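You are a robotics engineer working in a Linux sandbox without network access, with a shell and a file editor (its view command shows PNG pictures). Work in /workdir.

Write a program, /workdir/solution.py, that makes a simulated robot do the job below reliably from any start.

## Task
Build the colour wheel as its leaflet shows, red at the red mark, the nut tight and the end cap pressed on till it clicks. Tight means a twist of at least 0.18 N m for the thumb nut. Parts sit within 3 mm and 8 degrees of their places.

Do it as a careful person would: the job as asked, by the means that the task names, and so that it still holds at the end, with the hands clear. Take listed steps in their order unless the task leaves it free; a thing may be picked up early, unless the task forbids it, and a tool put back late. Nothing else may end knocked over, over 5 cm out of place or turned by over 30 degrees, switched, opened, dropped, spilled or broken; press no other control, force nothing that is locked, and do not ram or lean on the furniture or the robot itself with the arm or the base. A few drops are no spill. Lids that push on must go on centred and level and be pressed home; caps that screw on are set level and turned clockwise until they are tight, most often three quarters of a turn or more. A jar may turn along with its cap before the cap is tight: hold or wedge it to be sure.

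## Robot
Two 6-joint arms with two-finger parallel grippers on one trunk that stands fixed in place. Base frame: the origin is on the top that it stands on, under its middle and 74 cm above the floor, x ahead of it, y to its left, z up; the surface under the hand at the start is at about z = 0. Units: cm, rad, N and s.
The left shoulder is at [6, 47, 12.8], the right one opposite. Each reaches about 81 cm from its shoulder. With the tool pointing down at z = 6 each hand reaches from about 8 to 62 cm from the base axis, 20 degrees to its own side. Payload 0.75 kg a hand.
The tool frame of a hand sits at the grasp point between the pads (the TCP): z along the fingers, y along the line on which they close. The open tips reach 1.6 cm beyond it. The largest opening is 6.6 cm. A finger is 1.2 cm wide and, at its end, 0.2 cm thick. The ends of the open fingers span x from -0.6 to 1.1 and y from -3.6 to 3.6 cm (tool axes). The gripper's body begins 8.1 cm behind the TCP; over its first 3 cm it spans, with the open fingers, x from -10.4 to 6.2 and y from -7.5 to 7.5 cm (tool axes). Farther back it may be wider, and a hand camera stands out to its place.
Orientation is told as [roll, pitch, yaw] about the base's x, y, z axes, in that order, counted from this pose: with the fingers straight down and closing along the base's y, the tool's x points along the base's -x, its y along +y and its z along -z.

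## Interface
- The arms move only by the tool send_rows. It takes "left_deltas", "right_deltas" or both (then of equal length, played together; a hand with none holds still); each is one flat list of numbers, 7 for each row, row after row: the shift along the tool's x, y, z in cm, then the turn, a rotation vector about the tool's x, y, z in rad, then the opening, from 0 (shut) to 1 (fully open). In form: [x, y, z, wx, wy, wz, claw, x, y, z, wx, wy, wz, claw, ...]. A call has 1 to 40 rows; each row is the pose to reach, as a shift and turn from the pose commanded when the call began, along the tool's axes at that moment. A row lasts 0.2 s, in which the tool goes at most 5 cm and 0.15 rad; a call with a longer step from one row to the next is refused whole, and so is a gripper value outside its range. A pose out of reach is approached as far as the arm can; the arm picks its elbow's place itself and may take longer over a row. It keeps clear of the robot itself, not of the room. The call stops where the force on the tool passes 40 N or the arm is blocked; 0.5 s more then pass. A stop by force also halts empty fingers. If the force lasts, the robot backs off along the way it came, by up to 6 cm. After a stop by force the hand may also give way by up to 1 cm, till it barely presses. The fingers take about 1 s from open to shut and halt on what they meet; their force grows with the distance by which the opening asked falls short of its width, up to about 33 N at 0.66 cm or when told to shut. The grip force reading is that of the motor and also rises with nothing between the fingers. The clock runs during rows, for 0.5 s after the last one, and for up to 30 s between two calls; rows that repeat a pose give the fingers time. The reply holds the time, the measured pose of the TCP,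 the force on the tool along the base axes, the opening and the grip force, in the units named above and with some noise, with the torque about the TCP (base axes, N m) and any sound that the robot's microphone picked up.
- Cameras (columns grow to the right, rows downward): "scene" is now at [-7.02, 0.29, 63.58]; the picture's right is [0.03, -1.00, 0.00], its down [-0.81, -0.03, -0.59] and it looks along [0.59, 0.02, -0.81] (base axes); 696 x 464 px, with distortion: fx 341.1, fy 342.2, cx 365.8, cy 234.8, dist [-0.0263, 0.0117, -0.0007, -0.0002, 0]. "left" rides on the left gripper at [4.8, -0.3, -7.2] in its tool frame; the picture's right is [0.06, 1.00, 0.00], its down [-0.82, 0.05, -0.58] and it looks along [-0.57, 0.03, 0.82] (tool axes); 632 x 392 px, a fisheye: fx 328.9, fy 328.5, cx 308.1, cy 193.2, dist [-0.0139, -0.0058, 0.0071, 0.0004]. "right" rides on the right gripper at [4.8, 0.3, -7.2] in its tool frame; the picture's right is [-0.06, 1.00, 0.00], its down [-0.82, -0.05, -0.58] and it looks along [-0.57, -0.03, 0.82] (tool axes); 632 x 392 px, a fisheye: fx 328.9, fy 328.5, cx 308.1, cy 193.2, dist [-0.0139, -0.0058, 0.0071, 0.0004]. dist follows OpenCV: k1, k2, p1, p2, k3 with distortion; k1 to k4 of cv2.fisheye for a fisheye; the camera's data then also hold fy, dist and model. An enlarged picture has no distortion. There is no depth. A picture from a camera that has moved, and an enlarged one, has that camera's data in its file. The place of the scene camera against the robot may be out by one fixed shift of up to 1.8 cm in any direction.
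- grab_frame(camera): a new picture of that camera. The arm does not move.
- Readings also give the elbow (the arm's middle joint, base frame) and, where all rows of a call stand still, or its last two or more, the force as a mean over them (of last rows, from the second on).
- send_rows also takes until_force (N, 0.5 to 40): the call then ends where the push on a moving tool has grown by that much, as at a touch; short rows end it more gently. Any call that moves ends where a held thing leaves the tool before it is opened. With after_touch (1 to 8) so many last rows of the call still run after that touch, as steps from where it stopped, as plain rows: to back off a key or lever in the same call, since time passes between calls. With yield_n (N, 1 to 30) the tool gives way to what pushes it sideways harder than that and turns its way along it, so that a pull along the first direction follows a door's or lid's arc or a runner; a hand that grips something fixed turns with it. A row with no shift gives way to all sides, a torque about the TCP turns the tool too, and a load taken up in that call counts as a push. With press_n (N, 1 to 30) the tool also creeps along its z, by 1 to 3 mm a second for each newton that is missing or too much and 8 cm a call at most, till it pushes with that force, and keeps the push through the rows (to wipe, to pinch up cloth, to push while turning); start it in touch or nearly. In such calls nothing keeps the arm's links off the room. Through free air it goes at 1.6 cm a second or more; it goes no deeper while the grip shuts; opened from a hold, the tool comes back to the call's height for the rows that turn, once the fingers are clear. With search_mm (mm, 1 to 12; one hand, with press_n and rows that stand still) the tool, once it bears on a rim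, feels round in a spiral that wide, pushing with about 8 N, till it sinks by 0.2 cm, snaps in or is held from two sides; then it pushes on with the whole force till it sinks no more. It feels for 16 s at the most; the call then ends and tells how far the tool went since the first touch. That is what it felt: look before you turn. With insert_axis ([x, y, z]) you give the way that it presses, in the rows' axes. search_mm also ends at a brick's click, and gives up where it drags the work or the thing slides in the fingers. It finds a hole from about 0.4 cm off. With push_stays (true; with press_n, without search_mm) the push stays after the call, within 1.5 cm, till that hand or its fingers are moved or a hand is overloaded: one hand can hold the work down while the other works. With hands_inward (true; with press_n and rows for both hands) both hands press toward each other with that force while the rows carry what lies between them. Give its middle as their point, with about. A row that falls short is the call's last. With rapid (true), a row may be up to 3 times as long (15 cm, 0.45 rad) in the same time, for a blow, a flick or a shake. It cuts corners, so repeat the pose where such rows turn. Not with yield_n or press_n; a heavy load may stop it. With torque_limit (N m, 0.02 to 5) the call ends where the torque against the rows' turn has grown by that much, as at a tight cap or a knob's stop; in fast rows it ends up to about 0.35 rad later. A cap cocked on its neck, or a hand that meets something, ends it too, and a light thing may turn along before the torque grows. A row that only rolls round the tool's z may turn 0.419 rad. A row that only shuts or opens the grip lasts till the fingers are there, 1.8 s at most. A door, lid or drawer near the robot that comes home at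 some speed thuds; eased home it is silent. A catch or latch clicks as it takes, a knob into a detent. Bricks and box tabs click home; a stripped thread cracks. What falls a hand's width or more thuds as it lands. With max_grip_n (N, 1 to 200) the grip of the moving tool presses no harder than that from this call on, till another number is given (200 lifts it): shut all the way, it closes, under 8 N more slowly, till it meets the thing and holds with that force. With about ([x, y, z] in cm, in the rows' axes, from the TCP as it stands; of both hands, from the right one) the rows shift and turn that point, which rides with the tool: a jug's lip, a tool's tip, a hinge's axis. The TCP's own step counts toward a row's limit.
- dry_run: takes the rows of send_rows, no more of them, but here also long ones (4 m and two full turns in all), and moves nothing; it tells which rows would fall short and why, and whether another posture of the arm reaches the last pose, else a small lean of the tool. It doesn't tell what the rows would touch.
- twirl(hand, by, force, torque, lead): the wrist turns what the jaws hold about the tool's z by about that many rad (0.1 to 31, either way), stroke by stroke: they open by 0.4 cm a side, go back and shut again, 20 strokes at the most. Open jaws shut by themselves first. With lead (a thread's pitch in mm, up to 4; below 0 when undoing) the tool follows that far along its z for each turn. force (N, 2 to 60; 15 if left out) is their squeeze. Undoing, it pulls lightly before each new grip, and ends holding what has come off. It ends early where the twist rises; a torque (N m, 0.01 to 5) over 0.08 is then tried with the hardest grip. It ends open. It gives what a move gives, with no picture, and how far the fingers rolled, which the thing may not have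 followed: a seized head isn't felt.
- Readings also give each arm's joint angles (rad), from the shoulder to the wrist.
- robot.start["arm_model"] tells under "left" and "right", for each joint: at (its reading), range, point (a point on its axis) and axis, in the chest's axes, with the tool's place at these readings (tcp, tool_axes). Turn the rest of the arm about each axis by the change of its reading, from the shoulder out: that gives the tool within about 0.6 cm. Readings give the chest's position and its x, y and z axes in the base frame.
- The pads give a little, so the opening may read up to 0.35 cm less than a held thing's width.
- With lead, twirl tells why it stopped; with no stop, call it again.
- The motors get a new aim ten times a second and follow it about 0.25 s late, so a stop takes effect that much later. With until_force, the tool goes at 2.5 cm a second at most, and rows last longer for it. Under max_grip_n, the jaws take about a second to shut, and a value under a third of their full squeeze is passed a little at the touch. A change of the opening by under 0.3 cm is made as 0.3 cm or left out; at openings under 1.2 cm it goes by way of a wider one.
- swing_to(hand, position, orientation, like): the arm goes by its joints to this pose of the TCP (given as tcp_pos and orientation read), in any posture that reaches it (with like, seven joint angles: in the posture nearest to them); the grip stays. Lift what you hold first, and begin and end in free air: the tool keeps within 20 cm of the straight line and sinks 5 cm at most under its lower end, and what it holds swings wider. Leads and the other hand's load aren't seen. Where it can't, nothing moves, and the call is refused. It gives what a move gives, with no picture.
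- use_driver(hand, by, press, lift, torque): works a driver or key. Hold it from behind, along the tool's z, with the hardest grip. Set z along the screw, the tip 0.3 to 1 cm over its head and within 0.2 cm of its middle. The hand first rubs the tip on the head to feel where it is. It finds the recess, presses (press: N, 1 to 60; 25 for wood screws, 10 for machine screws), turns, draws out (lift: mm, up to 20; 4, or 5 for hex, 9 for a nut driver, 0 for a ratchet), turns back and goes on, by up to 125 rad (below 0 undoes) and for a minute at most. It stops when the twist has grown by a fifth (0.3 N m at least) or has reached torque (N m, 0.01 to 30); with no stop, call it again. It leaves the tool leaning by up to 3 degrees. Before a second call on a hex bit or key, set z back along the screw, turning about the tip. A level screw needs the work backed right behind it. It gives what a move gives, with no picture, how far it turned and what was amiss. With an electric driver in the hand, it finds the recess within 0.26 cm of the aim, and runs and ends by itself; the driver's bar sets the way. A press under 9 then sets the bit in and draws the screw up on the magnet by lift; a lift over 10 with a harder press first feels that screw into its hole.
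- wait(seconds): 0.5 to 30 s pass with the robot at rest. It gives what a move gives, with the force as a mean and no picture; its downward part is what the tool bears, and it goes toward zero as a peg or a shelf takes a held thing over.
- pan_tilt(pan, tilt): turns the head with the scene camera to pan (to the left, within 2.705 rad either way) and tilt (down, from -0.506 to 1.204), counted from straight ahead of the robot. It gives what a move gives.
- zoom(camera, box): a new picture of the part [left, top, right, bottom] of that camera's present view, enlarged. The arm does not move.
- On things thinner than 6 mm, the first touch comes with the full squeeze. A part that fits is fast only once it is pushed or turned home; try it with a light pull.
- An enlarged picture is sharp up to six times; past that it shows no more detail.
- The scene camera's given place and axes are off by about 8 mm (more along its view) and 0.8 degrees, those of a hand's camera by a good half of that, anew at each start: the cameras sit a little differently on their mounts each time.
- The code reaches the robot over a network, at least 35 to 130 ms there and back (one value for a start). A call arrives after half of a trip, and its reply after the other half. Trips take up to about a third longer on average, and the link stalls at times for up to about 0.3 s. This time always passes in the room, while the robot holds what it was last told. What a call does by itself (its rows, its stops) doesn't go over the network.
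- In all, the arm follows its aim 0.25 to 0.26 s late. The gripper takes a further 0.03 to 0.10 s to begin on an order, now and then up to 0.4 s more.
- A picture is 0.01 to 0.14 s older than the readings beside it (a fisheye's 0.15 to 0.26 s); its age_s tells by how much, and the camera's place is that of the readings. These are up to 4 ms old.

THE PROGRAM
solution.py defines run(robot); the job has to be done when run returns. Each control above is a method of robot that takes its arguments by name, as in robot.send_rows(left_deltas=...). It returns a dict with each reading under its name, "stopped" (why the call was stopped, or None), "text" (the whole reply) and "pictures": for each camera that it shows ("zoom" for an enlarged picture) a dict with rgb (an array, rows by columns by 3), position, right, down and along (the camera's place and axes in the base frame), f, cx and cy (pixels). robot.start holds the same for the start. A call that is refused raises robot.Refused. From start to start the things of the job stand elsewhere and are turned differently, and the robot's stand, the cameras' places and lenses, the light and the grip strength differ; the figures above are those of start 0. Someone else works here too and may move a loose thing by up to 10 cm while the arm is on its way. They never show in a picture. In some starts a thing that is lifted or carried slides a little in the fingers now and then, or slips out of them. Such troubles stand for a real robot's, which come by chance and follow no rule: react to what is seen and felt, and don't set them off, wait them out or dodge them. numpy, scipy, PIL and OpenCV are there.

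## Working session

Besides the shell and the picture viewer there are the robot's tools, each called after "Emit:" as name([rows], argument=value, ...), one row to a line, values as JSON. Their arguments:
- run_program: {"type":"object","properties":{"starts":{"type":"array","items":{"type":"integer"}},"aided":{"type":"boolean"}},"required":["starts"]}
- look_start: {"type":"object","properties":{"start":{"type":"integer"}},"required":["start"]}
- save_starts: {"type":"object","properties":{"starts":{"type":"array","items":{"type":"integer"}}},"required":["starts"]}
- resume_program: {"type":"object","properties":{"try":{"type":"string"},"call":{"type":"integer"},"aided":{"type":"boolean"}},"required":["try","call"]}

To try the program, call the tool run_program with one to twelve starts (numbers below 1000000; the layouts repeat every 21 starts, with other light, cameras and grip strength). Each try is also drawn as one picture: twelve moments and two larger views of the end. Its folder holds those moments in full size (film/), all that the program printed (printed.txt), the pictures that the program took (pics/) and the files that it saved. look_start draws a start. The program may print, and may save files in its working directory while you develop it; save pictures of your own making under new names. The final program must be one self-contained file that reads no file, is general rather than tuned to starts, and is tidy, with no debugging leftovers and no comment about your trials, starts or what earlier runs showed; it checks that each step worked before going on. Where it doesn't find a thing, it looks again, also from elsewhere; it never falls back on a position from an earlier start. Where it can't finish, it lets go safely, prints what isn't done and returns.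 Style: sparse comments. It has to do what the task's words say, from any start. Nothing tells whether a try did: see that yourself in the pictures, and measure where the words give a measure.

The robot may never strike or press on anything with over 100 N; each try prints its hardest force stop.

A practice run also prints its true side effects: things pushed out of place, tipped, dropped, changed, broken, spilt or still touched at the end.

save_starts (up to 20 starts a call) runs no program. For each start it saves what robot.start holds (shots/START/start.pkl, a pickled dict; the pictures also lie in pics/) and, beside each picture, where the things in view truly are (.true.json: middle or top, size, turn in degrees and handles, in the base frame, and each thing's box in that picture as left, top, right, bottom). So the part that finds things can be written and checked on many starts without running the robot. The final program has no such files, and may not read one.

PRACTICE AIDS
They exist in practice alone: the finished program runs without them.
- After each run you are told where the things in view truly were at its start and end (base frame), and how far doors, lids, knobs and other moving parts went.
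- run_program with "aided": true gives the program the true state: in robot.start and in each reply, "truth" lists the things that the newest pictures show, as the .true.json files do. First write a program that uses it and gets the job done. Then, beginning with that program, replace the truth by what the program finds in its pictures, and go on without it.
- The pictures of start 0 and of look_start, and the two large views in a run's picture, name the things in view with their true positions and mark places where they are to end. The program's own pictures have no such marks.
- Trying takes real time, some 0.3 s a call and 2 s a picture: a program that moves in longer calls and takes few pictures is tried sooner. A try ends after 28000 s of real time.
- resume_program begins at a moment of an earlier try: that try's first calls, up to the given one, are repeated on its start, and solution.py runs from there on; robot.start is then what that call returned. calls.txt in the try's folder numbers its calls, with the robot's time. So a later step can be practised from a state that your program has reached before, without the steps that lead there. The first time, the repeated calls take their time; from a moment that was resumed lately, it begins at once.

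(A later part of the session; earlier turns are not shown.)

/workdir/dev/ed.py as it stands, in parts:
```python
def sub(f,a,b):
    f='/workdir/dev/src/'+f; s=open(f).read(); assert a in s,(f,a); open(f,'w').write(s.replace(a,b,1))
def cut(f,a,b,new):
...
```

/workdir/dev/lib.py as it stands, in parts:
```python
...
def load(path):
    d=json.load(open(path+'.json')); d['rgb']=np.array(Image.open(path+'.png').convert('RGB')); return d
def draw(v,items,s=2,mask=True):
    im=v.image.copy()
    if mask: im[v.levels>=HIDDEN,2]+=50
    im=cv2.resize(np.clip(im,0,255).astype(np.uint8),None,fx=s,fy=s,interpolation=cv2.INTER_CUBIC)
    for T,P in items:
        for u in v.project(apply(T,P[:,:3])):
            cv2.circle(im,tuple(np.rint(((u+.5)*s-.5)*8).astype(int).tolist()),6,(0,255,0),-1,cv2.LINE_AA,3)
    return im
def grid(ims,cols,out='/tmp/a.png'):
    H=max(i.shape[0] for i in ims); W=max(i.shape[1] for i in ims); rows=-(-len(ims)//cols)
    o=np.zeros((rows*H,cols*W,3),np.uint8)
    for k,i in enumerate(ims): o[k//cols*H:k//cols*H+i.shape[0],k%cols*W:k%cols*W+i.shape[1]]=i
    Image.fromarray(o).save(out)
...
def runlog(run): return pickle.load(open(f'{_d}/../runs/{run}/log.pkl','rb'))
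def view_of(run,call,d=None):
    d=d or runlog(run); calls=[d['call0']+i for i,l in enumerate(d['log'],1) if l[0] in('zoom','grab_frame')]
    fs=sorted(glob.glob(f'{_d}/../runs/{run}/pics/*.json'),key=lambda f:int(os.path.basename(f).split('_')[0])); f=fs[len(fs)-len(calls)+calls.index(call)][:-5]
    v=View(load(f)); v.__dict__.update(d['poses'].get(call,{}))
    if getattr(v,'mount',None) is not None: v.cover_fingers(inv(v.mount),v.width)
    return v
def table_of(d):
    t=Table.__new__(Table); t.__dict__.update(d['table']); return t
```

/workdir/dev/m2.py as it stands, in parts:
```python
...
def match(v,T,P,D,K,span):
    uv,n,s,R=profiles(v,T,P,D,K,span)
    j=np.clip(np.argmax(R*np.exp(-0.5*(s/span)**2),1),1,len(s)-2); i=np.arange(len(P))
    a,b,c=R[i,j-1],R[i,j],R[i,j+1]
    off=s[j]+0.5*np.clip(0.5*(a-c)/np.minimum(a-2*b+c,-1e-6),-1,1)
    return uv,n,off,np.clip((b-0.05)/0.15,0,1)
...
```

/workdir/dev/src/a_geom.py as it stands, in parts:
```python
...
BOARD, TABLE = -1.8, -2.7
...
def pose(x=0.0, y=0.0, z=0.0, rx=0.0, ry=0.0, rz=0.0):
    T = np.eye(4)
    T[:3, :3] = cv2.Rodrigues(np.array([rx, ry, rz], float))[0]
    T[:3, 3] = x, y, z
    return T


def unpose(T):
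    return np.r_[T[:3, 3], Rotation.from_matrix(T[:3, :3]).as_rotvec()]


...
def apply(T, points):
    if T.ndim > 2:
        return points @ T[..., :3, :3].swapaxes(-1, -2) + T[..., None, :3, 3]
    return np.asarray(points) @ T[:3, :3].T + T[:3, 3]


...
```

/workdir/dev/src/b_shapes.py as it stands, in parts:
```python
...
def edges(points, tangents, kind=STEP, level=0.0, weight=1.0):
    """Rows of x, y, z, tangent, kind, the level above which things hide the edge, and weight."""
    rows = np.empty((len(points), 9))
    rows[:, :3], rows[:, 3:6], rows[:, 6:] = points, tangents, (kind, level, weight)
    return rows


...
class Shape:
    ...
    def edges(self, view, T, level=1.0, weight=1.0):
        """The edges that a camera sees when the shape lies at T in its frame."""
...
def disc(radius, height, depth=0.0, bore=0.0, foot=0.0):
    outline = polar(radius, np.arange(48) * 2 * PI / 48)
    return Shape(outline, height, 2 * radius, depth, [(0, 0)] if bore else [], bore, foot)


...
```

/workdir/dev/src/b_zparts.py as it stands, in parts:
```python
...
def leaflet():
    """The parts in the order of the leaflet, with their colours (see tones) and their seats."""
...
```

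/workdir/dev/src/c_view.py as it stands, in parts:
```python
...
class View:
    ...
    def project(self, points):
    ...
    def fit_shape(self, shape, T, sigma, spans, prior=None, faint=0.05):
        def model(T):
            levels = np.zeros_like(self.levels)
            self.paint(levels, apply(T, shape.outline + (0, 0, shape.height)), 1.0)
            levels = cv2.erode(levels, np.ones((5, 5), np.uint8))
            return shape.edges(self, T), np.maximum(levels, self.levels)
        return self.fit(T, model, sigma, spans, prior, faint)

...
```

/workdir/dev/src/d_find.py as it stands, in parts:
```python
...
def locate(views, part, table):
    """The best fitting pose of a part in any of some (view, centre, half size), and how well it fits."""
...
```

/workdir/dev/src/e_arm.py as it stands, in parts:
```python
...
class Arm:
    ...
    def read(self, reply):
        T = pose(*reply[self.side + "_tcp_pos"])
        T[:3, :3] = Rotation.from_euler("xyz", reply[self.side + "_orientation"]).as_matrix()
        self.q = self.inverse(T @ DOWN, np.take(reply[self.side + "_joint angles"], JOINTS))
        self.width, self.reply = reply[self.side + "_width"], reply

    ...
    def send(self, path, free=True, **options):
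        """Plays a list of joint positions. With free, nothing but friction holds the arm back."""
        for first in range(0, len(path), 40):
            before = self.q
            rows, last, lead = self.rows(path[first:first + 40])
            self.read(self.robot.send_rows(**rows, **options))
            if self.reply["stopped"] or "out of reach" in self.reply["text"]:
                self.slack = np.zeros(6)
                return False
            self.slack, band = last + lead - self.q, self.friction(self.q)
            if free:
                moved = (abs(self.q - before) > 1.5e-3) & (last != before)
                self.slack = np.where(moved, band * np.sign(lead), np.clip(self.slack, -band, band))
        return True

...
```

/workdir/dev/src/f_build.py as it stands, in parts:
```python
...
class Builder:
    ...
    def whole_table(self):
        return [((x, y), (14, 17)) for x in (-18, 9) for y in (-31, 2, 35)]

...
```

```bash
cd /workdir/runs; tail -22 019_start1/notes.txt | cut -c1-200; echo; head -50 019_start7/notes.txt | cut -c1-200
```

```text
#595 plan hub 2.2 right [0.3 0.  4.4 0.  0.  0. ] [  2.19 -15.01  -1.78  -0.11   0.14  30.13] [ 0.  0.  0. -0. -0. 60.] True
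#595 way [np.int32(0), 1] [0] 1
#598 hover hub 0.26 [  3.31 -13.22  -1.73  -0.81  -0.3   -0.22]
#598 way [np.int32(0), 1] [0] 1
#607 plan hub 2.2 right [0.3 0.  4.4 0.  0.  0. ] [  2.19 -15.01  -1.79  -0.09   0.09  30.42] [ 0.  0.  0. -0. -0. 60.] True
#607 way [np.int32(0), 1] [0] 1
#610 hover hub 0.19 [  3.25 -13.16  -1.76  -0.68  -0.26   0.3 ]
#610 way [np.int32(0), 1] [0] 1
#619 plan hub 2.2 right [0.3 0.  4.4 0.  0.  0. ] [  2.19 -15.01  -1.79  -0.08   0.08  30.67] [ 0.  0.  0. -0. -0. 60.] True
#619 way [np.int32(0), 1] [0] 1
#622 hover hub 0.23 [  3.32 -13.17  -1.75  -0.39  -0.22   0.88]
#622 way [np.int32(0), 1] [0] 1
#631 plan hub 2.2 right [0.3 0.  4.4 0.  0.  0. ] [  2.19 -15.01  -1.78  -0.11   0.14  30.23] [ 0.  0.  0. -0. -0. 60.] True
#631 way [np.int32(0), 1] [0] 1
#634 hover hub 0.24 [  3.26 -13.21  -1.67  -0.53  -0.32   1.79]
Traceback (most recent call last):
  File "solution.py", line 1520, in run
    b.assemble(b.parts[i]); check(b, i)
    ~~~~~~~~~~^^^^^^^^^^^^
  File "solution.py", line 1427, in assemble
    raise Trouble(f"the {part.name} could not be fitted")
<run_path>.Trouble: the hub could not be fitted

#17 calib right [0.54 0.58 0.65 0.74 0.44 0.52] [33.31 -5.1   2.82 -0.   -0.   -0.01] [ 0.   -0.08 -0.05 -1.66 -1.99 -0.47] [-0.27  0.22  0.03 -0.   -0.01  0.  ] 3
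#30 calib left [0.7  0.37 1.03 0.63 0.43 0.95] [31.4  -4.33  2.82 -0.    0.    0.01] [-0.    0.06  0.25 -1.22  3.19  0.01] [-0.26 -0.   -0.02 -0.01 -0.01 -0.  ] 3
#37 CHECKPOINT ready
#38 plan red block 22.23 right [ -0.    -1.72   1.96   9.     9.   -89.67] [-13.71 -33.6   -2.03 -10.87 -10.04 113.44] [ -6.  -26.   -1.8   0.    0.  180. ] False
#38 way [np.int32(0), 1] [0] 1
#41 hover red block 0.97 [-13.55 -33.67  -2.22 -10.76  -9.16 113.7 ]
#43 close [-13.55 -33.66  -2.23 -10.92  -9.32 113.61] 0.91 0.99
#44   miss [ 0.01 -0.07 -0.09] [ 0.11 -0.59  0.37]
#46 at grip [-0.04  0.02  0.04  0.26 -0.3  -0.41]
#47 width 0.0 24.4
#50 plan red block 22.03 right [ -0.    -1.72   1.96   9.     9.   -89.67] [-13.55 -33.66  -2.23 -10.92  -9.32 113.61] [ -6.  -26.   -1.8   0.    0.  180. ] False
#50 way [np.int32(0), 1] [0] 1
#53 hover red block 1.0 [-15.78 -34.48  -2.7   -0.09  -0.22 110.72]
#54 plan red block 22.76 right [ -0.    -1.72   1.96   9.     9.   -89.67] [-15.78 -34.48  -2.7   -0.09  -0.22 110.72] [ -6.  -26.   -1.8   0.    0.  180. ] False
#54 way [np.int32(0), 1] [0] 1
#57 hover red block 0.98 [-15.77 -34.46  -2.69   0.04  -0.31 110.67]
#59 close [-15.75 -34.45  -2.69  -0.04  -0.62 110.69] 0.95 0.99
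#60   miss [-0.02  0.11 -0.18] [-0.22 -0.17  0.02]
#62 at grip [ 0.15 -0.12  0.18  0.16  0.3   0.23]
#63 width 5.05 29.0
#64 STOP stopped in row 5 (right hand): the held thing left the tool; the commanded pose is now the measured one
#64 way [np.int32(0), np.int32(7), np.int32(19), 1] [0, 0, 0] 44
#67 TROUBLE the red block slipped out
#68 way [np.int32(0), 1] [0] 1
#77 plan red block 22.54 right [ -0.    -1.72   1.96   9.     9.   -89.67] [-16.43 -33.99  -2.65   0.16   0.34 126.26] [ -6.  -26.   -1.8   0.    0.  180. ] False
#77 way [np.int32(0), 1] [0] 1
#80 hover red block 1.0 [-16.27 -33.96  -2.71   0.13  -0.23 126.55]
#82 close [-16.27 -33.95  -2.71  -0.22  -0.41 126.51] 0.95 0.99
#83   miss [-0.09  0.13 -0.04] [-0.09 -0.35  0.24]
#84   miss [ 0.06 -0.04  0.  ] [ 0.77 -0.45 -0.35]
#86 at grip [ 0.07 -0.01 -0.04  0.21 -0.18 -0.04]
#87 width 4.56 28.3
#90 plan red block 22.5 right [ -0.    -1.72   1.96   9.     9.   -89.67] [-16.27 -33.95  -2.71  -0.22  -0.41 126.51] [ -6.  -26.   -1.8   0.    0.  180. ] False
#90 way [np.int32(0), 1] [0] 1
#93 hover red block 1.0 [-16.79 -34.32  -2.68   0.09  -0.3  129.2 ]
#95 close [-16.77 -34.32  -2.71   0.15  -0.67 129.18] 0.98 0.99
#96   miss [ 0.12 -0.11 -0.13] [ 0.2  -0.08 -0.18]
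#97   miss [ 0.05  0.06 -0.08] [-0.34 -0.04  0.52]
#100 at grip [ 0.   -0.01 -0.   -0.06  0.03  0.09]
#101 width 5.04 28.0
#102 STOP stopped in row 5 (right hand): the held thing left the tool; the commanded pose is now the measured one
#102 way [np.int32(0), np.int32(5), np.int32(19), 1] [0, 1, 0] 37
#105 TROUBLE the red block slipped out
#106 way [np.int32(0), 1] [0] 1
#116 plan red block 24.5 right [ -0.    -1.88   1.92  15.74  15.74 -89.  ] [-17.13 -33.76  -2.63   0.22   0.42 148.27] [ -8.  -26.   -1.8   0.    0.  157.5] False
#116 way [np.int32(0), 1] [2] 1
#119 hover red block 1.0 [-17.   -33.75  -2.68   0.23  -0.08 148.21]
#121 close [-16.97 -33.74  -2.72  -0.    -0.07 148.13] 0.91 0.99
#122   miss [ 0.05 -0.19 -0.14] [0.18 0.18 0.11]
#123   miss [ 0.04  0.1  -0.14] [-0.29 -0.68  0.33]
```

View /workdir/runs/019_start7/film.png

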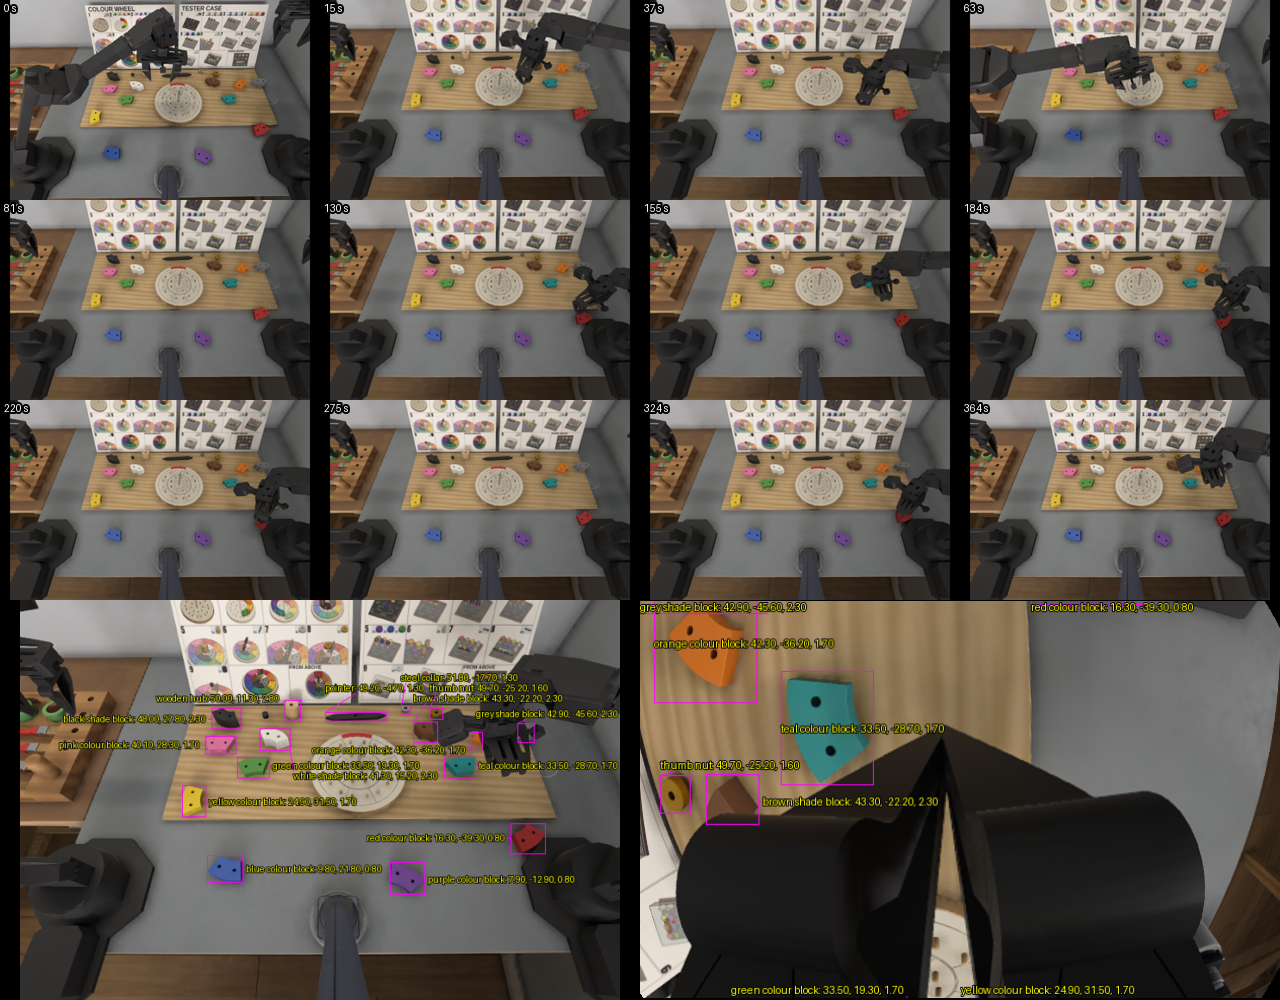

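```bash
cd /workdir/dev; export OMP_NUM_THREADS=1 OPENBLAS_NUM_THREADS=1; sed -n 369,392p ../runs/019_start2/notes.txt | cut -c1-200; sed -n 381,392p ../runs/019_start1/notes.txt | cut -c1-200
cat > /tmp/v.py <<'E'
import sys; sys.path.insert(0,'/workdir/dev')
from lib import *
ims=[]
for a in sys.argv[1:]:
    run,calls=a.split(':'); d=runlog(run)
    for c in calls.split(','):
        v=view_of(run,int(c),d); items=[]
        for call,name,r,args,sh in d['views']:
            if call==int(c) and sh: items.append((r[0],globals()[sh].edges(v,r[0])))
        ims.append(draw(v,items[-1:],1))
grid(ims,min(len(ims),2 if len(ims)<5 else 3))
E
cp /tmp/v.py v.py; python v.py 019_start1:598,610 019_start7:43,59
```

```text
#472 seated brown block [ 0.07 -0.02  0.13 -0.19 -1.84 -0.59] 0.86 93
#472 CHECKPOINT 11
#472 way [np.int32(0), 1] [0] 1
#475 plan hub 5.07 left [  0.06   0.     4.53   0.   -11.46   0.  ] [15.75 36.   -1.82  0.06 -0.1  -0.01] [  0.   0.   0.   0.  -0. -60.] True
#475 way [np.int32(0), 1] [0] 1
#478 hover hub 0.21 [16.79 37.94 -1.83 -0.1   0.08  0.  ]
#478 way [np.int32(0), 1] [0] 1
#486 TROUBLE the hub was not found
#492 TROUBLE the hub was not found
#498 TROUBLE the hub was not found
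#504 TROUBLE the hub was not found
#510 TROUBLE the hub was not found
#516 TROUBLE the hub was not found
#523 plan hub 5.05 left [  0.06   0.     4.53   0.   -11.46   0.  ] [15.76 38.27 -1.82  0.    0.04 -0.03] [  0.   0.   0.   0.  -0. -60.] True
#523 way [np.int32(0), 1] [0] 1
#526 hover hub 0.3 [13.9  39.47 -1.82  0.18  0.2   0.07]
#526 way [np.int32(0), 1] [0] 1
#534 TROUBLE the hub was not found
#540 TROUBLE the hub was not found
Traceback (most recent call last):
  File "solution.py", line 1520, in run
    b.assemble(b.parts[i]); check(b, i)
    ~~~~~~~~~~^^^^^^^^^^^^
  File "solution.py", line 1427, in assemble
#522 seated brown block [ 0.05 -0.07  0.15 -0.38 -1.35 -0.92] 0.82 92
#522 CHECKPOINT 11
#523 plan hub 2.2 right [0.3 0.  4.4 0.  0.  0. ] [  2.19 -15.01  -1.79  -0.1    0.07  30.15] [ 0.  0.  0. -0. -0. 60.] True
#523 way [np.int32(0), np.int32(8), 1] [0, 0] 43
#526 hover hub 0.27 [  3.76 -12.71  -1.76  -0.4   -0.04  -0.04]
#526 way [np.int32(0), 1] [0] 1
#535 plan hub 2.2 right [0.3 0.  4.4 0.  0.  0. ] [  2.19 -15.01  -1.79  -0.1    0.09  30.34] [ 0.  0.  0. -0. -0. 60.] True
#535 way [np.int32(0), 1] [0] 1
#538 hover hub 0.19 [  3.57 -12.71  -1.82   0.01  -0.46   0.04]
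#538 way [np.int32(0), 1] [0] 1
#547 plan hub 2.2 right [0.3 0.  4.4 0.  0.  0. ] [  2.19 -15.01  -1.79  -0.1    0.1   30.28] [ 0.  0.  0. -0. -0. 60.] True
#547 way [np.int32(0), 1] [0] 1
```

View /tmp/a.png

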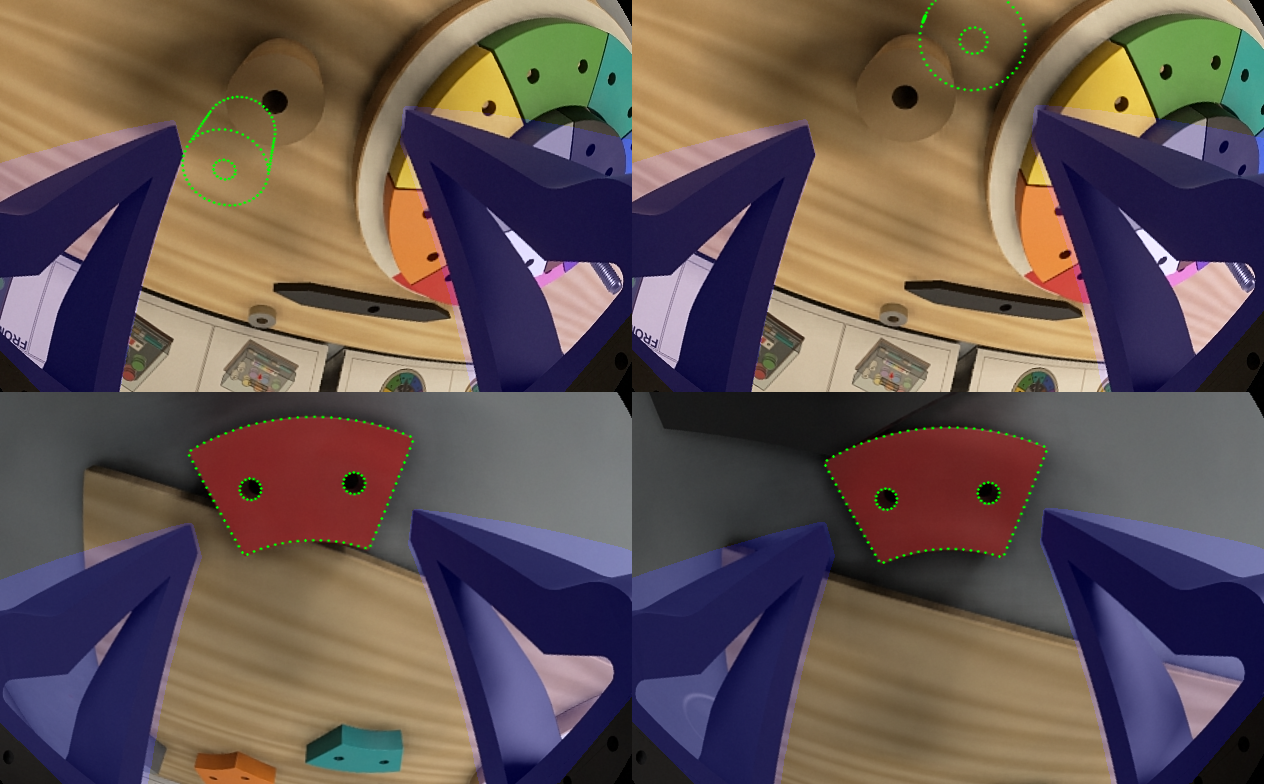

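```bash
cd /workdir/runs; sed -n 375,480p 019_start6/notes.txt | grep -v miss | cut -c1-180; cat ../dev/p1.py
```

```text
#468 CHECKPOINT 14
#469 plan thumb nut 2.28 right [0. 0. 2. 0. 0. 0.] [ 17.51 -20.5   -1.79  -0.1   -0.08  89.97] [-0.   0.   5.4 -0.  -0.  60. ] True
#469 way [np.int32(0), np.int32(2), 1] [0, 1] 35
#472 hover thumb nut 0.79 [ 17.45 -20.51  -1.83  -0.17   0.2   -0.22]
#474 close [ 17.5  -20.5   -1.86  -0.23   0.59  90.08] 0.88 0.89
#477 at grip [ 0.08  0.11  0.09 -0.27  0.21  0.08]
#478 width 2.78 22.9
#479 way [np.int32(0), np.int32(7), np.int32(14), 1] [0, 0, 0] 66
#482 hold [ 0.29 -0.04 -0.    0.4  -0.81  0.  ] 0.94 59
#482 TROUBLE the thumb nut slid in the fingers
#483 way [np.int32(0), np.int32(18), 1] [0, 0] 21
#486 hold [ 0.09  0.    0.03 -0.19  0.35 -0.  ] 0.94 58
#488 set down [ 0.02 -0.1  -0.04 -0.21  0.06 -0.04]
#491 plan thumb nut 2.07 right [0. 0. 2. 0. 0. 0.] [  2.05 -14.1   -1.8   -0.22   0.04  14.96] [-0.   0.   5.4 -0.  -0.  60. ] True
#491 way [np.int32(0), 1] [0] 1
#494 hover thumb nut 0.87 [  2.06 -14.18  -1.78  -0.34   0.22  -0.19]
#496 close [  2.05 -14.16  -1.84  -0.29   0.38  14.91] 0.91 0.99
#499 at grip [ 0.06  0.07  0.   -0.21  0.21  0.03]
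#500 width 2.91 23.1
#501 way [np.int32(0), np.int32(5), np.int32(15), 1] [0, 0, 0] 43
#504 hold [-0.1   0.   -0.01  0.22  0.11  0.  ] 0.95 61
#504 wheel [-0.    0.37 -0.03  0.25  0.06  0.29] 0.91 264
#508 aimed [0.   0.04 8.67 0.22 0.57 0.16]
#509 in [-0.08  0.04  7.99  0.02 -0.11  0.23] [4.9, 7.1, 1.3]
#510 STOP stopped in row 2 (right hand): it sank and bears again, or is held from two sides; the commanded pose is now the measured one
#510 TEXT the right tool went since the first touch: [0.07, 0.11, -0.1]
#510 searched [ 0.05  0.05  6.06 -0.07 -0.39  0.62] [-0.1, -0.7, -1.2]
#511 bear [-0.5, 1.1, 12.9] [-0.01  0.06  8.05  0.07 -0.3  60.59]
#512 stroke 0.12 2.91 [1.1, 0.1, 11.1] [-0.02  0.01  7.97]
#517 nut [ 0.09 -0.11  6.13  0.2  -0.16 -0.05] 0.82 [-0.18 -0.23  7.41]
#520 bear [-2.9, -1.9, 7.9] [  -0.03    0.28    8.19    0.1    -0.23 -136.14]
#522 stroke 0.11 2.73 [-0.1, 1.9, 7.7] [-0.08  0.3   7.93]
#527 nut [ 0.02  0.02  6.03 -0.04 -0.43  0.02] 0.81 [0.15 0.11 7.73]
#531 bear [0.7, 2.1, 9.8] [  -0.08    0.15    8.11    0.19    0.26 -136.8 ]
#533 stroke 0.11 2.7 [-0.4, 2.8, 8.9] [-0.12  0.17  7.96]
#538 nut [-0.02 -0.02  5.9   0.02 -0.36 -0.  ] 0.81 [-0.15 -0.34  7.65]
#542 bear [0.7, 2.0, 9.2] [  -0.18    0.09    7.76   -0.12   -0.4  -136.64]
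#544 stroke 0.11 2.7 [-1.9, -3.4, 6.6] [-0.2  -0.1   7.51]
#549 nut [-0.05 -0.07  5.8  -0.33 -0.04  0.01] 0.8 [-0.23 -0.31  7.32]
#553 bear [-1.3, 0.6, 8.7] [  -0.15    0.13    7.69    0.07   -0.49 -136.74]
#555 stroke 0.09 2.7 [-2.0, -2.8, 7.2] [-0.12  0.11  7.6 ]
#560 nut [-0.03  0.    5.7  -0.1  -0.38 -0.01] 0.79 [-0.19 -0.39  7.09]
#566 bear [0.4, 2.8, 14.3] [  -0.16    0.11    7.63   -0.52   -0.32 -137.15]
#568 stroke 0.12 2.7 [1.2, 1.7, 8.5] [-0.13  0.02  7.31]
#573 nut [ 0.02 -0.03  5.59 -0.1  -0.44  0.01] 0.78 [-0.1  -0.19  7.04]
#577 bear [-2.3, -1.6, 7.2] [  -0.04    0.22    7.67    0.28   -0.02 -136.72]
#579 stroke 0.11 2.7 [3.3, 6.6, 9.7] [-0.1   0.25  7.51]
#584 nut [-0.01  0.04  5.52  0.07 -0.22  0.01] 0.84 [0.06 0.05 7.52]
#586 bear [-1.4, -0.4, 6.8] [  -0.04    0.16    7.49    0.16   -0.53 -136.74]
#587 STOP stopped in row 10 (right hand): the torque grew by the amount asked; the commanded pose is now the measured one
#590 nut [-0.09 -0.08  5.47 -0.93 -0.09 -0.03] 0.79 [-0.03  0.    7.45]
#606 tight [0.05 0.08 0.12 0.15 0.27 0.21 0.26 0.22 0.21 0.21 0.04 0.09 0.17 0.1 ] 5.47 [0.1  0.12 0.11 0.11 0.11 0.09 0.12 0.11]
#610 wheel [-0.05  0.09  0.03  0.24  0.06  0.19] 0.9 324
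#610 seated thumb nut [-0.04 -0.02  0.11  0.2   0.03  0.05] 0.85 45
#610 CHECKPOINT 15
#610 way [np.int32(0), 1] [0] 1
#613 plan end cap 5.28 left [  0.05   0.     2.33   0.   -11.46   0.  ] [19.71 23.52 -1.83 -0.09  0.13 -0.3 ] [  0.    0.    7.3   0.    0.  -75. ] True
#613 way [np.int32(0), 1] [0] 1
#616 hover end cap 0.41 [20.52 23.53 -1.67  0.14  0.22  0.13]
#618 close [20.49 23.57 -1.68 -0.16  0.12 -0.3 ] 0.49 0.45
#620 plan end cap 5.67 left [  0.05   0.     2.33   0.   -11.46   0.  ] [20.52 23.53 -1.67  0.14  0.22 -0.3 ] [  0.    0.    7.3   0.    0.  -75. ] True
#620 way [np.int32(0), 1] [0] 1
#623 hover end cap 0.71 [20.07 23.58 -2.15  0.08 -1.29  0.09]
#625 close [20.04 23.57 -2.41  0.18 -1.96 -0.3 ] 0.67 0.84
#629 at grip [ 0.09 -0.1   0.05  0.13 -0.18 -0.14]
#630 width 1.38 22.9
#631 way [np.int32(0), np.int32(7), np.int32(14), 1] [0, 0, 0] 63
#634 hold [ 0.31  0.05 -0.14 -0.26 -2.51  0.  ] 0.84 38
#634 wheel [-0.04  0.08 -0.03  0.24  0.04  0.14] 0.87 185
#635 aimed [-0.05  0.06  8.58  0.03 -0.16 -0.01]
#636 in [0.02 0.12 7.51 0.15 0.   0.01] [3.5, -6.5, 8.4]
#636 searched [0.02 0.12 7.51 0.15 0.   0.01] [3.5, -6.5, 8.4]
#639 wheel [-0.07  0.11 -0.06  0.28  0.09  0.13] 0.86 237
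#640 TROUBLE the left hand can't reach its goal
#640 way [np.int32(0), 1] [0] 1
#648 TROUBLE no hand can bring the end cap to its place
from lib import *
import time
Ts=pickle.load(open('/tmp/scene_T.pkl','rb'))
def world(s):
    d=pickle.load(open(f'../shots/{s}/start.pkl','rb')); v=View(d['pictures']['scene']); T=Ts[s]
    b=Builder(types.SimpleNamespace(start=d)); W=pose(32.2,.3 if s in (0,4,9,13) else -4.7,2.7)
    v.pose=inv(T); v.white=bare_face(v,T); b.table=Table(v,inv(W))
    for a in b.arms: a.base=inv(W)
    tr={t['name']:t for t in json.load(open(f'../shots/{s}/pics/000_scene.true.json'))['things']}
    for p in b.parts:
        t=[t for n,t in tr.items() if p.name.split()[0] in n.split()]
        if not t: p.lies=pose(17.5,23,BOARD); continue
        t=t[0]; c=t['centre']; p.lies=inv(W)@pose(c[0],c[1],c[2]-p.shape.height/2,rz=np.radians(t['yaw']))
        if t['tilt']>2:
            R=pose(ry=-np.radians(t['tilt'])) if c[0]<25 else pose(rx=-np.sign(c[1])*np.radians(t['tilt']))
            p.lies=inv(W)@pose(*c)@R@pose(z=-p.shape.height/2,rz=np.radians(t['yaw']))
        elif c[2]-p.shape.height/2>.6: p.lies[2,3]=BOARD
        else: p.lies[2,3]=TABLE
    return b
if __name__=='__main__':
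  for s in map(int,sys.argv[1:]):
    b=world(s); t0=time.time(); msg=''
    for p in b.parts:
        for k in range(4):
            pl=b.plans(p)
            if not pl: msg+=f'\n   !!{p.name} {unpose(p.lies)}'; break
            cost,arm,g,src,tgt,final=pl[0]; u=unpose(g.tool@DOWN@pose(rz=-yaw_of(g.tool@DOWN)))
            if not final or cost>9: msg+=f" [{p.name.split()[0]} {cost:.0f} {arm.side[0]} {np.degrees(tilt_of(g.tool@DOWN)):.0f}{'R' if g.rough else ''}{'S' if g.width>5 else ''}"+('' if final else f' ->{tgt[0,3]:.0f},{tgt[1,3]:.0f}')+']'
            if final: break
            p.lies=tgt
        p.lies=None; b.placed.append(p)
    print(s,round(time.time()-t0),np.ravel(b.table.spans),msg,flush=True)
```

```bash
cd /workdir/dev; export OMP_NUM_THREADS=1 OPENBLAS_NUM_THREADS=1; python v.py 019_start6:616,618,623,625,634,639
```

```text
(no output)
```

View /tmp/a.png

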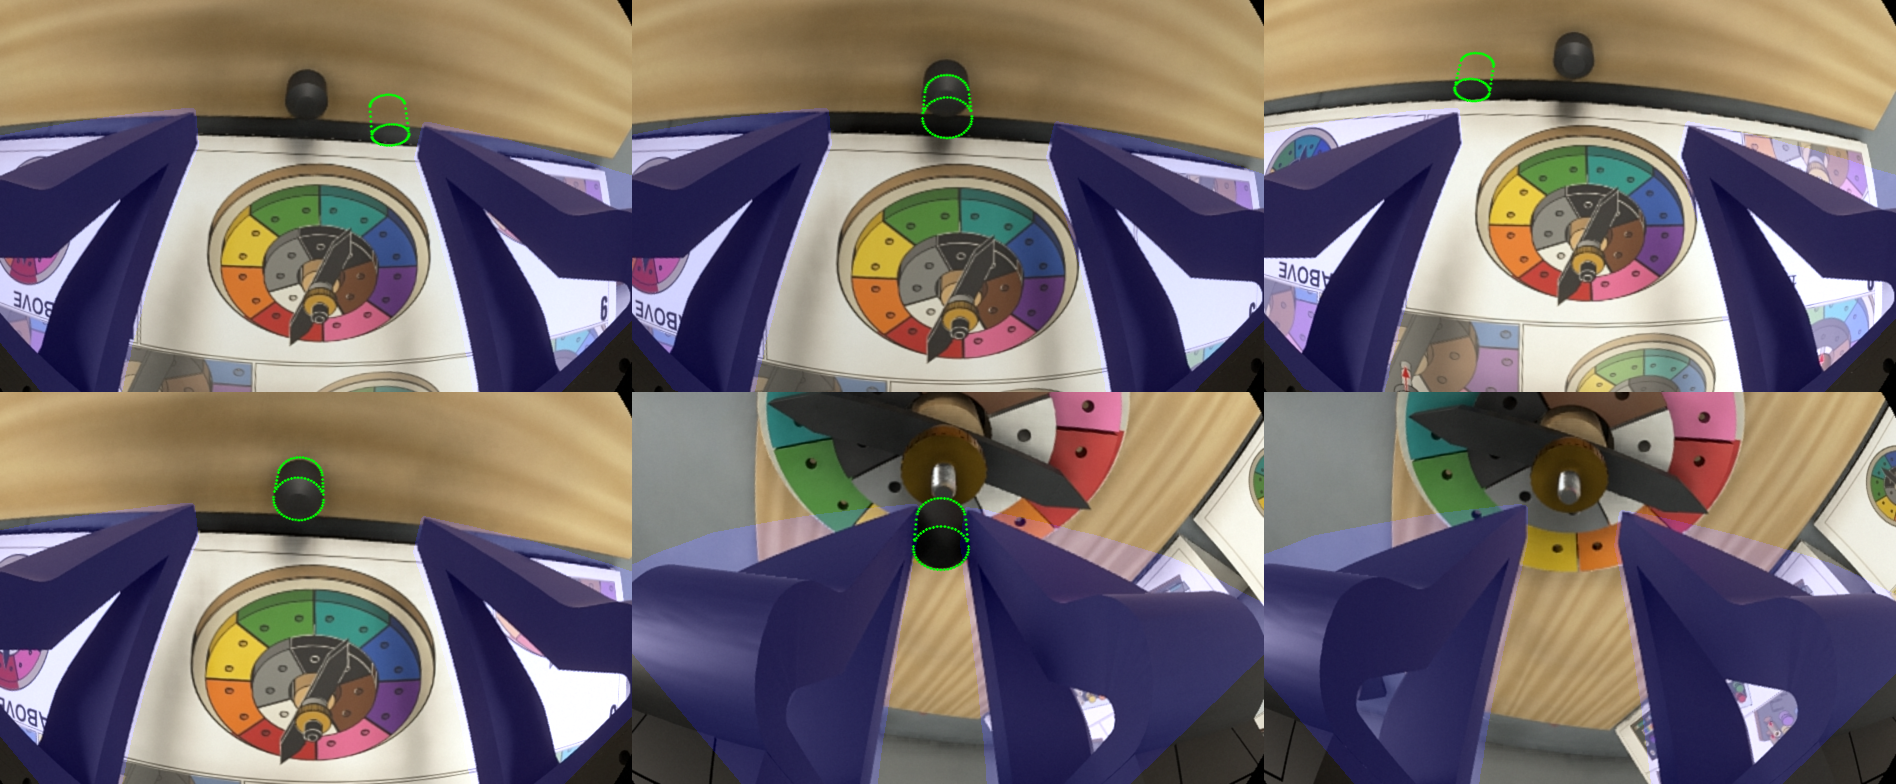

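```bash
cd /workdir/dev; export OMP_NUM_THREADS=1 OPENBLAS_NUM_THREADS=1; ls /tmp/scene_T.pkl && cp /tmp/scene_T.pkl . ; (python p1.py 0 1 2 3 4 5 6 7 8 9 > /tmp/p1a.txt &  python p1.py 10 11 12 13 14 15 16 17 18 19 > /tmp/p1b.txt; wait); cat /tmp/p1a.txt /tmp/p1b.txt | cut -c1-330
python - <<'E'
import pickle
d=pickle.load(open('/workdir/shots/0/start.pkl','rb')); print(d['arm_model']['right']['range']); print(d['arm_model']['right']['point'])
E
```

```text
/tmp/scene_T.pkl
0 2 [ 20.5  53.5 -42.   42.5]  [yellow 19 l 20 ->-8,-14] [purple 11 r 20]
1 7 [ 20.5  53.5 -47.   37. ]  [red 21 r 10R ->-6,-26] [yellow 16 l 0 ->-8,13] [green 15 l 0 ->-8,13] [blue 19 l 20R ->-2,31] [white 16 l 0 ->-8,13]
2 5 [ 20.5  53.5 -47.   37.5]  [yellow 25 l 26R ->-8,13] [blue 28 l 26RS ->-6,31] [purple 10 r 20] [white 16 l 0 ->-8,13] [pointer 17 r 6R ->-2,-26]
3 4 [ 20.5  53.5 -47.   37.5]  [yellow 24 l 20R ->-8,13] [green 16 l 0 ->-8,13] [white 16 l 0 ->-8,13]
4 1 [ 20.5  53.5 -42.   42.5]  [purple 9 r 20] [pink 10 l 20]
5 3 [ 20.5  53.5 -47.   37.5]  [yellow 19 l 11 ->-8,13] [white 16 l 0 ->-8,13]
6 5 [ 20.5  53.5 -47.   35. ]  [yellow 21 l 6R ->-8,13] [blue 18 r 20 ->-8,-26] [purple 26 r 20RS ->-8,-26] [white 16 l 0 ->-8,13]
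7 5 [ 20.5  53.5 -46.5  37.5]  [red 22 r 11RS ->-6,-26] [yellow 15 l 0 ->-8,13] [purple 26 r 26RS ->-6,-26] [white 16 l 0 ->-8,13]
8 3 [ 20.5  53.5 -46.5  37.5]  [yellow 15 l 0 ->-8,13] [white 16 l 0 ->-8,13]
9 3 [ 20.5  53.5 -42.   42.5]  [yellow 11 l 11] [blue 26 l 13R ->-6,31] [purple 19 r 20 ->-8,13] [pointer 9 l 20]
10 5 [ 20.5  53.5 -47.   37.5]  [red 9 r 11] [yellow 15 l 0 ->-8,13] [blue 25 l 20RS ->0,31] [white 16 l 0 ->-8,13]
11 4 [ 20.5  53.5 -47.   37.5]  [red 17 r 11R ->8,-26] [yellow 15 l 0 ->-8,13] [white 16 l 0 ->-8,13]
12 3 [ 20.5  53.5 -47.   37.5]  [yellow 17 l 0 ->-8,13] [white 16 l 0 ->-8,13]
13 1 [ 20.5  53.5 -42.   42.5]  [purple 9 r 20] [pointer 12 l 20]
14 5 [ 20.5  53.5 -47.   37.5]  [red 22 r 26R ->-4,-23] [yellow 15 l 0 ->-8,13] [blue 20 l 6R ->-8,31] [white 16 l 0 ->-8,13]
15 6 [ 20.5  53.5 -47.   37.5]  [yellow 15 l 0 ->-8,13] [blue 20 l 20R ->-6,31] [purple 28 r 26RS ->-6,-26] [white 16 l 0 ->-8,13]
16 3 [ 20.5  53.5 -47.   37. ]  [yellow 18 l 0 ->-8,13] [white 16 l 0 ->-8,13]
17 4 [ 20.5  53.5 -47.   37.5]  [red 20 r 11RS ->-6,-26] [yellow 15 l 0 ->-8,13] [white 16 l 0 ->-8,13] [pointer 30 l 26R ->-4,31]
18 3 [ 20.5  53.5 -47.   37.5]  [red 21 r 26R ->-6,-23] [yellow 18 l 11 ->-8,13]
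19 5 [ 20.5  53.5 -46.5  37.5]  [red 21 r 26R ->-6,-26] [yellow 15 l 0 ->-8,13] [blue 14 l 0R ->-6,31] [purple 11 r 20] [white 16 l 0 ->-8,13]
[[-3.05433, 3.05433], [-1.81514, 1.22173], [0.0, 0.0], [0.03491, 3.10669], [-3.05433, 3.05433], [-1.8326, 2.19911], [-3.05433, 3.05433]]
[[6.0, -47.0, -4.8], [6.0, -47.0, 0.0], [6.0, -47.0, 0.0], [8.57, -45.03, 30.42], [24.15, -33.11, 34.32], [31.94, -27.16, 36.28], [31.77, -27.28, 25.8]]
```

```bash
cd /workdir/dev; export OMP_NUM_THREADS=1 OPENBLAS_NUM_THREADS=1; cat > /tmp/t.py <<'E'
import sys; sys.path.insert(0,'/workdir/dev')
from lib import *
run='019_start6'; d=runlog(run); ims=[]
for h in (1.5,1.4,1.3,1.2,1.1):
  for r in (0.72,0.75,0.78):
    sh=disc(r,h,0.9); out=[]
    for c in (616,618,623,625):
        v=view_of(run,c,d)
        T,share,n=v.fit_shape(sh,inv(v.pose)@pose(19.7,23.55,BOARD),(0.4,0.4,0.01,0.002,0.002,0.1),(20,10,5,3,2))
        out.append(np.r_[unpose(v.pose@T)[:2],share])
        if h==1.3 and r==0.75:
            im=draw(v,[(T,sh.edges(v,T))],4); u=(v.project(apply(T,(0,0,.7)))*4).astype(int); ims.append(im[max(u[1]-200,0):u[1]+200,u[0]-160:u[0]+160])
    print(h,r,*out)
grid(ims,4)
E
python /tmp/t.py
```

```text
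1.5 0.72 [19.823 23.504  0.714] [19.796 23.499  0.727] [19.878 23.566  0.693] [19.613 23.56   0.429]
1.5 0.75 [19.843 23.468  0.474] [19.828 23.478  0.468] [20.018 23.577  0.507] [19.838 23.572  0.545]
1.5 0.78 [19.875 23.445  0.434] [19.877 23.44   0.468] [19.94  23.512  0.453] [19.868 23.566  0.397]
1.4 0.72 [19.879 23.506  0.737] [19.851 23.502  0.727] [19.943 23.571  0.773] [19.665 23.57   0.61 ]
1.4 0.75 [19.901 23.49   0.474] [19.876 23.497  0.468] [20.019 23.577  0.573] [19.699 23.535  0.403]
1.4 0.78 [19.938 23.481  0.355] [19.911 23.538  0.377] [19.994 23.521  0.453] [19.851 23.614  0.351]
1.3 0.72 [19.952 23.511  0.932] [19.926 23.509  0.867] [19.981 23.575  0.778] [19.726 23.571  0.68 ]
1.3 0.75 [19.958 23.501  0.616] [19.929 23.508  0.693] [19.971 23.572  0.819] [19.767 23.551  0.405]
1.3 0.78 [20.008 23.474  0.541] [19.992 23.547  0.459] [20.034 23.543  0.5  ] [19.866 23.568  0.405]
1.2 0.72 [19.983 23.513  0.905] [19.947 23.511  0.877] [19.981 23.576  0.775] [19.79  23.571  0.932]
1.2 0.75 [20.011 23.51   0.959] [19.976 23.511  0.932] [20.012 23.576  0.972] [19.825 23.564  0.676]
1.2 0.78 [20.047 23.504  0.608] [20.013 23.519  0.548] [20.046 23.586  0.592] [19.859 23.552  0.554]
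1.1 0.72 [20.008 23.51   0.746] [19.978 23.514  0.662] [19.994 23.574  0.667] [19.832 23.566  0.903]
1.1 0.75 [20.04  23.514  0.972] [20.016 23.514  0.944] [20.041 23.577  0.971] [19.84  23.571  0.847]
1.1 0.78 [20.062 23.529  0.718] [20.015 23.535  0.648] [20.058 23.582  0.855] [19.889 23.58   0.514]
```

View /tmp/a.png

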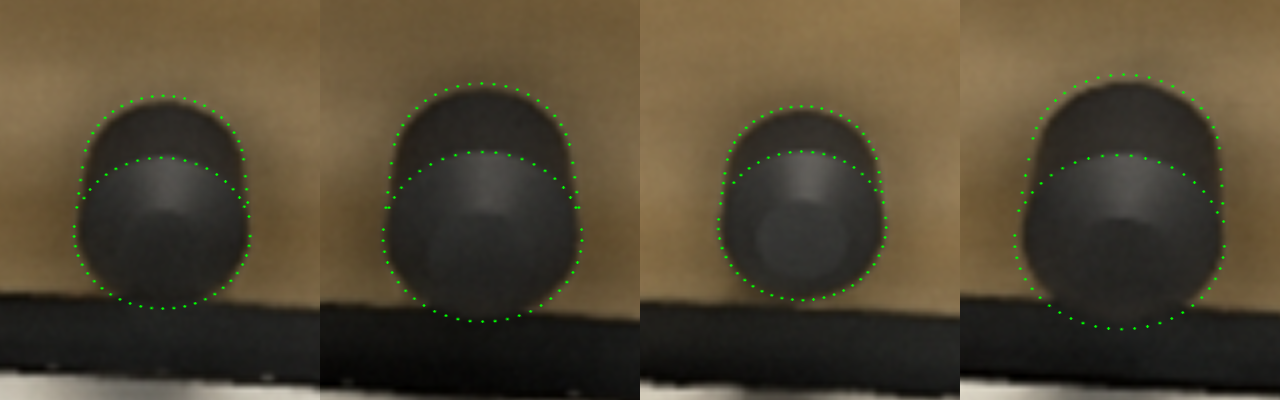

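```bash
cd /workdir/dev; export OMP_NUM_THREADS=1 OPENBLAS_NUM_THREADS=1; cat > /tmp/t.py <<'E'
import sys; sys.path.insert(0,'/workdir/dev')
from lib import *
for run in ('019_start6','019_start1'):
    d=runlog(run); L=d['log']; out=[]
    for i in range(1,len(L)-1):
        if L[i][0]=='grab_frame' and L[i][1]['camera']!='scene' and L[i-1][0]=='send_rows':
            s=L[i][1]['camera']; a,b=L[i-1][2],L[i][2]
            if s+'_tcp_pos' in b: out.append(np.r_[np.subtract(b[s+'_tcp_pos'],a[s+'_tcp_pos']),b['t']-a['t']])
    out=np.array(out); print(len(out)); 
    if len(out): print(np.percentile(abs(out),[50,90,100],axis=0))
    print(L[624][0],L[624][2].keys(), L[623][2]['t'])
import glob
fs=sorted(glob.glob('/workdir/runs/019_start6/pics/*left.json')); print([json.load(open(f)).get('age_s') for f in fs[-12:]])
for c in (617,624): print(np.array(runlog('019_start6')['log'][c-1][1]['left_deltas']).reshape(-1,7))
d=runlog('019_start6')
for c in (616,618,623,625):
    v=view_of('019_start6',c,d); print(c,unpose(v.pose),unpose(v.mount))
E
python /tmp/t.py
```

```text
0
grab_frame dict_keys(['stopped', 'text', 'taken']) 1078.2
0
zoom dict_keys(['stopped', 'text', '2.80 times; it has an f, cx and cy of its own']) 1043.2
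[0.212, 0.21, 0.193, 0.191, 0.19, 0.215, 0.209, 0.207, 0.215, 0.199, 0.216, 0.203]
[[-0.569  0.342  0.572 -0.002 -0.009 -0.006  1.   ]
 [-0.933  0.362  1.133 -0.003 -0.018 -0.006  1.   ]
 [-0.933  0.362  1.133 -0.003 -0.018 -0.006  1.   ]]
[[ 0.896 -0.058  1.273 -0.003  0.002 -0.004  1.   ]
 [ 1.236  0.016  2.117 -0.002 -0.005 -0.007  1.   ]
 [ 2.039  0.314  4.302 -0.015  0.01  -0.009  1.   ]
 [ 2.039  0.314  4.302 -0.015  0.01  -0.009  1.   ]]
616 [14.365 23.301  9.311  1.703  1.814  0.755] [ 4.145 -0.295 -6.847 -0.497 -0.459  1.456]
618 [14.957 23.161  8.182  1.691  1.795  0.764] [ 4.133 -0.304 -6.879 -0.494 -0.459  1.457]
623 [15.156 23.281 10.509  1.694  1.796  0.774] [ 4.133 -0.272 -6.89  -0.495 -0.459  1.454]
625 [14.609 23.61   7.434  1.672  1.792  0.783] [ 4.187 -0.275 -6.813 -0.495 -0.457  1.455]
```

```bash
cd /workdir/dev; export OMP_NUM_THREADS=1 OPENBLAS_NUM_THREADS=1; ls ../runs | tr '\n' ' '; cat > s1.py <<'E'
# offline: survey and hover detection on recorded runs
from lib import *
import re,time
def truth(run):
    s=int(run.split('start')[1])%21
    W=pose(32.2,.3 if s in (0,4,9,13) else -4.7,2.7)
    try: tr={t['name']:t for t in json.load(open(f'../shots/{s}/pics/000_scene.true.json'))['things']}
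    except OSError: return {}
    out={}
    for p in leaflet():
        t=[t for n,t in tr.items() if p.name.split()[0] in n.split()]
        if t: out[p.name]=apply(inv(W),t[0]['centre'])
    return out
def survey(run,d):
    st=d['states']['ready']; b=Builder.__new__(Builder); b.__dict__.update(st['b']); b.parts=leaflet(); b.placed=[]; b.table=table_of(d)
    calls=[i for i,l in enumerate(d['log'][:st['call']],1) if l[0]=='zoom'][-6:]; it=iter(calls)
    b.close_up=lambda *a:view_of(run,next(it),d)
    import lib; fits={}; old=lib.locate
    def loc(views,part,table):
        r=old(views,part,table); fits[part.name]=r[0]; return r
    lib.locate=loc; b.survey(b.parts,b.whole_table()); lib.locate=old
    tr=truth(run); msg=''
    for p in b.parts:
        e=None if p.lies is None or p.name not in tr else norm(apply(p.lies,(0,0,p.shape.height/2))[:2]-tr[p.name][:2])
        if p.lies is None or fits[p.name]<0.6 or (e or 0)>0.8: msg+=f' {p.name.split()[0]}:{fits[p.name]:.2f}'+(f'/e{e:.1f}' if e is not None else '' if p.lies is None else f'@{p.lies[0,3]:.0f},{p.lies[1,3]:.0f}')
    return msg
def hovers(run,d,only):
    parts={p.name:p for p in leaflet()}; table=table_of(d); msg=''; src=None
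    for l in open(f'../runs/{run}/notes.txt'):
        m=re.match(r'#(\d+) plan (\D+) [\d.]+ \w+ \[[^]]*\] \[([^]]*)\]',l)
        if m: src=np.array(m[3].split(),float)
        m=re.match(r'#(\d+) hover (\D+) ([\d.]+)',l)
        if m and (not only or m[2] in only):
            v=view_of(run,int(m[1]),d); fit,T=locate([(v,src[:2],(3,3))],parts[m[2]],table)
            if only or fit<0.7: msg+=f' #{m[1]} {m[2].split()[0]}:{m[3]}>{fit:.2f}'+(f'/d{norm(T[:2,3]-src[:2]):.1f}' if T is not None else '')
    return msg
if __name__=='__main__':
    mode=sys.argv[1]
    for run in sys.argv[2:]:
        run=os.path.basename(run); d=runlog(run)
        if 'ready' not in d['states']: continue
        print(run, survey(run,d) if mode=='s' else hovers(run,d,[] if mode=='h' else mode.split(',')),flush=True)
E
python s1.py s ../runs/01[4-9]*
```

```text
001_start0 003_start0 004_start1 004_start2 004_start3 005_start1 005_start5 006_start0 007_start0 008_start0 009_start19 010_start0 011_start0 012_start0 013_start0 014_start0 015_start0 016_start0 017_start0 018_start1 018_start2 018_start3 018_start4 019_start1 019_start2 019_start6 019_start7 018_start1 
018_start2  hub:0.30
018_start3 
018_start4 
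019_start1 
019_start2  hub:0.36/e20.6
019_start6 
019_start7  teal:0.51/e1.5
```

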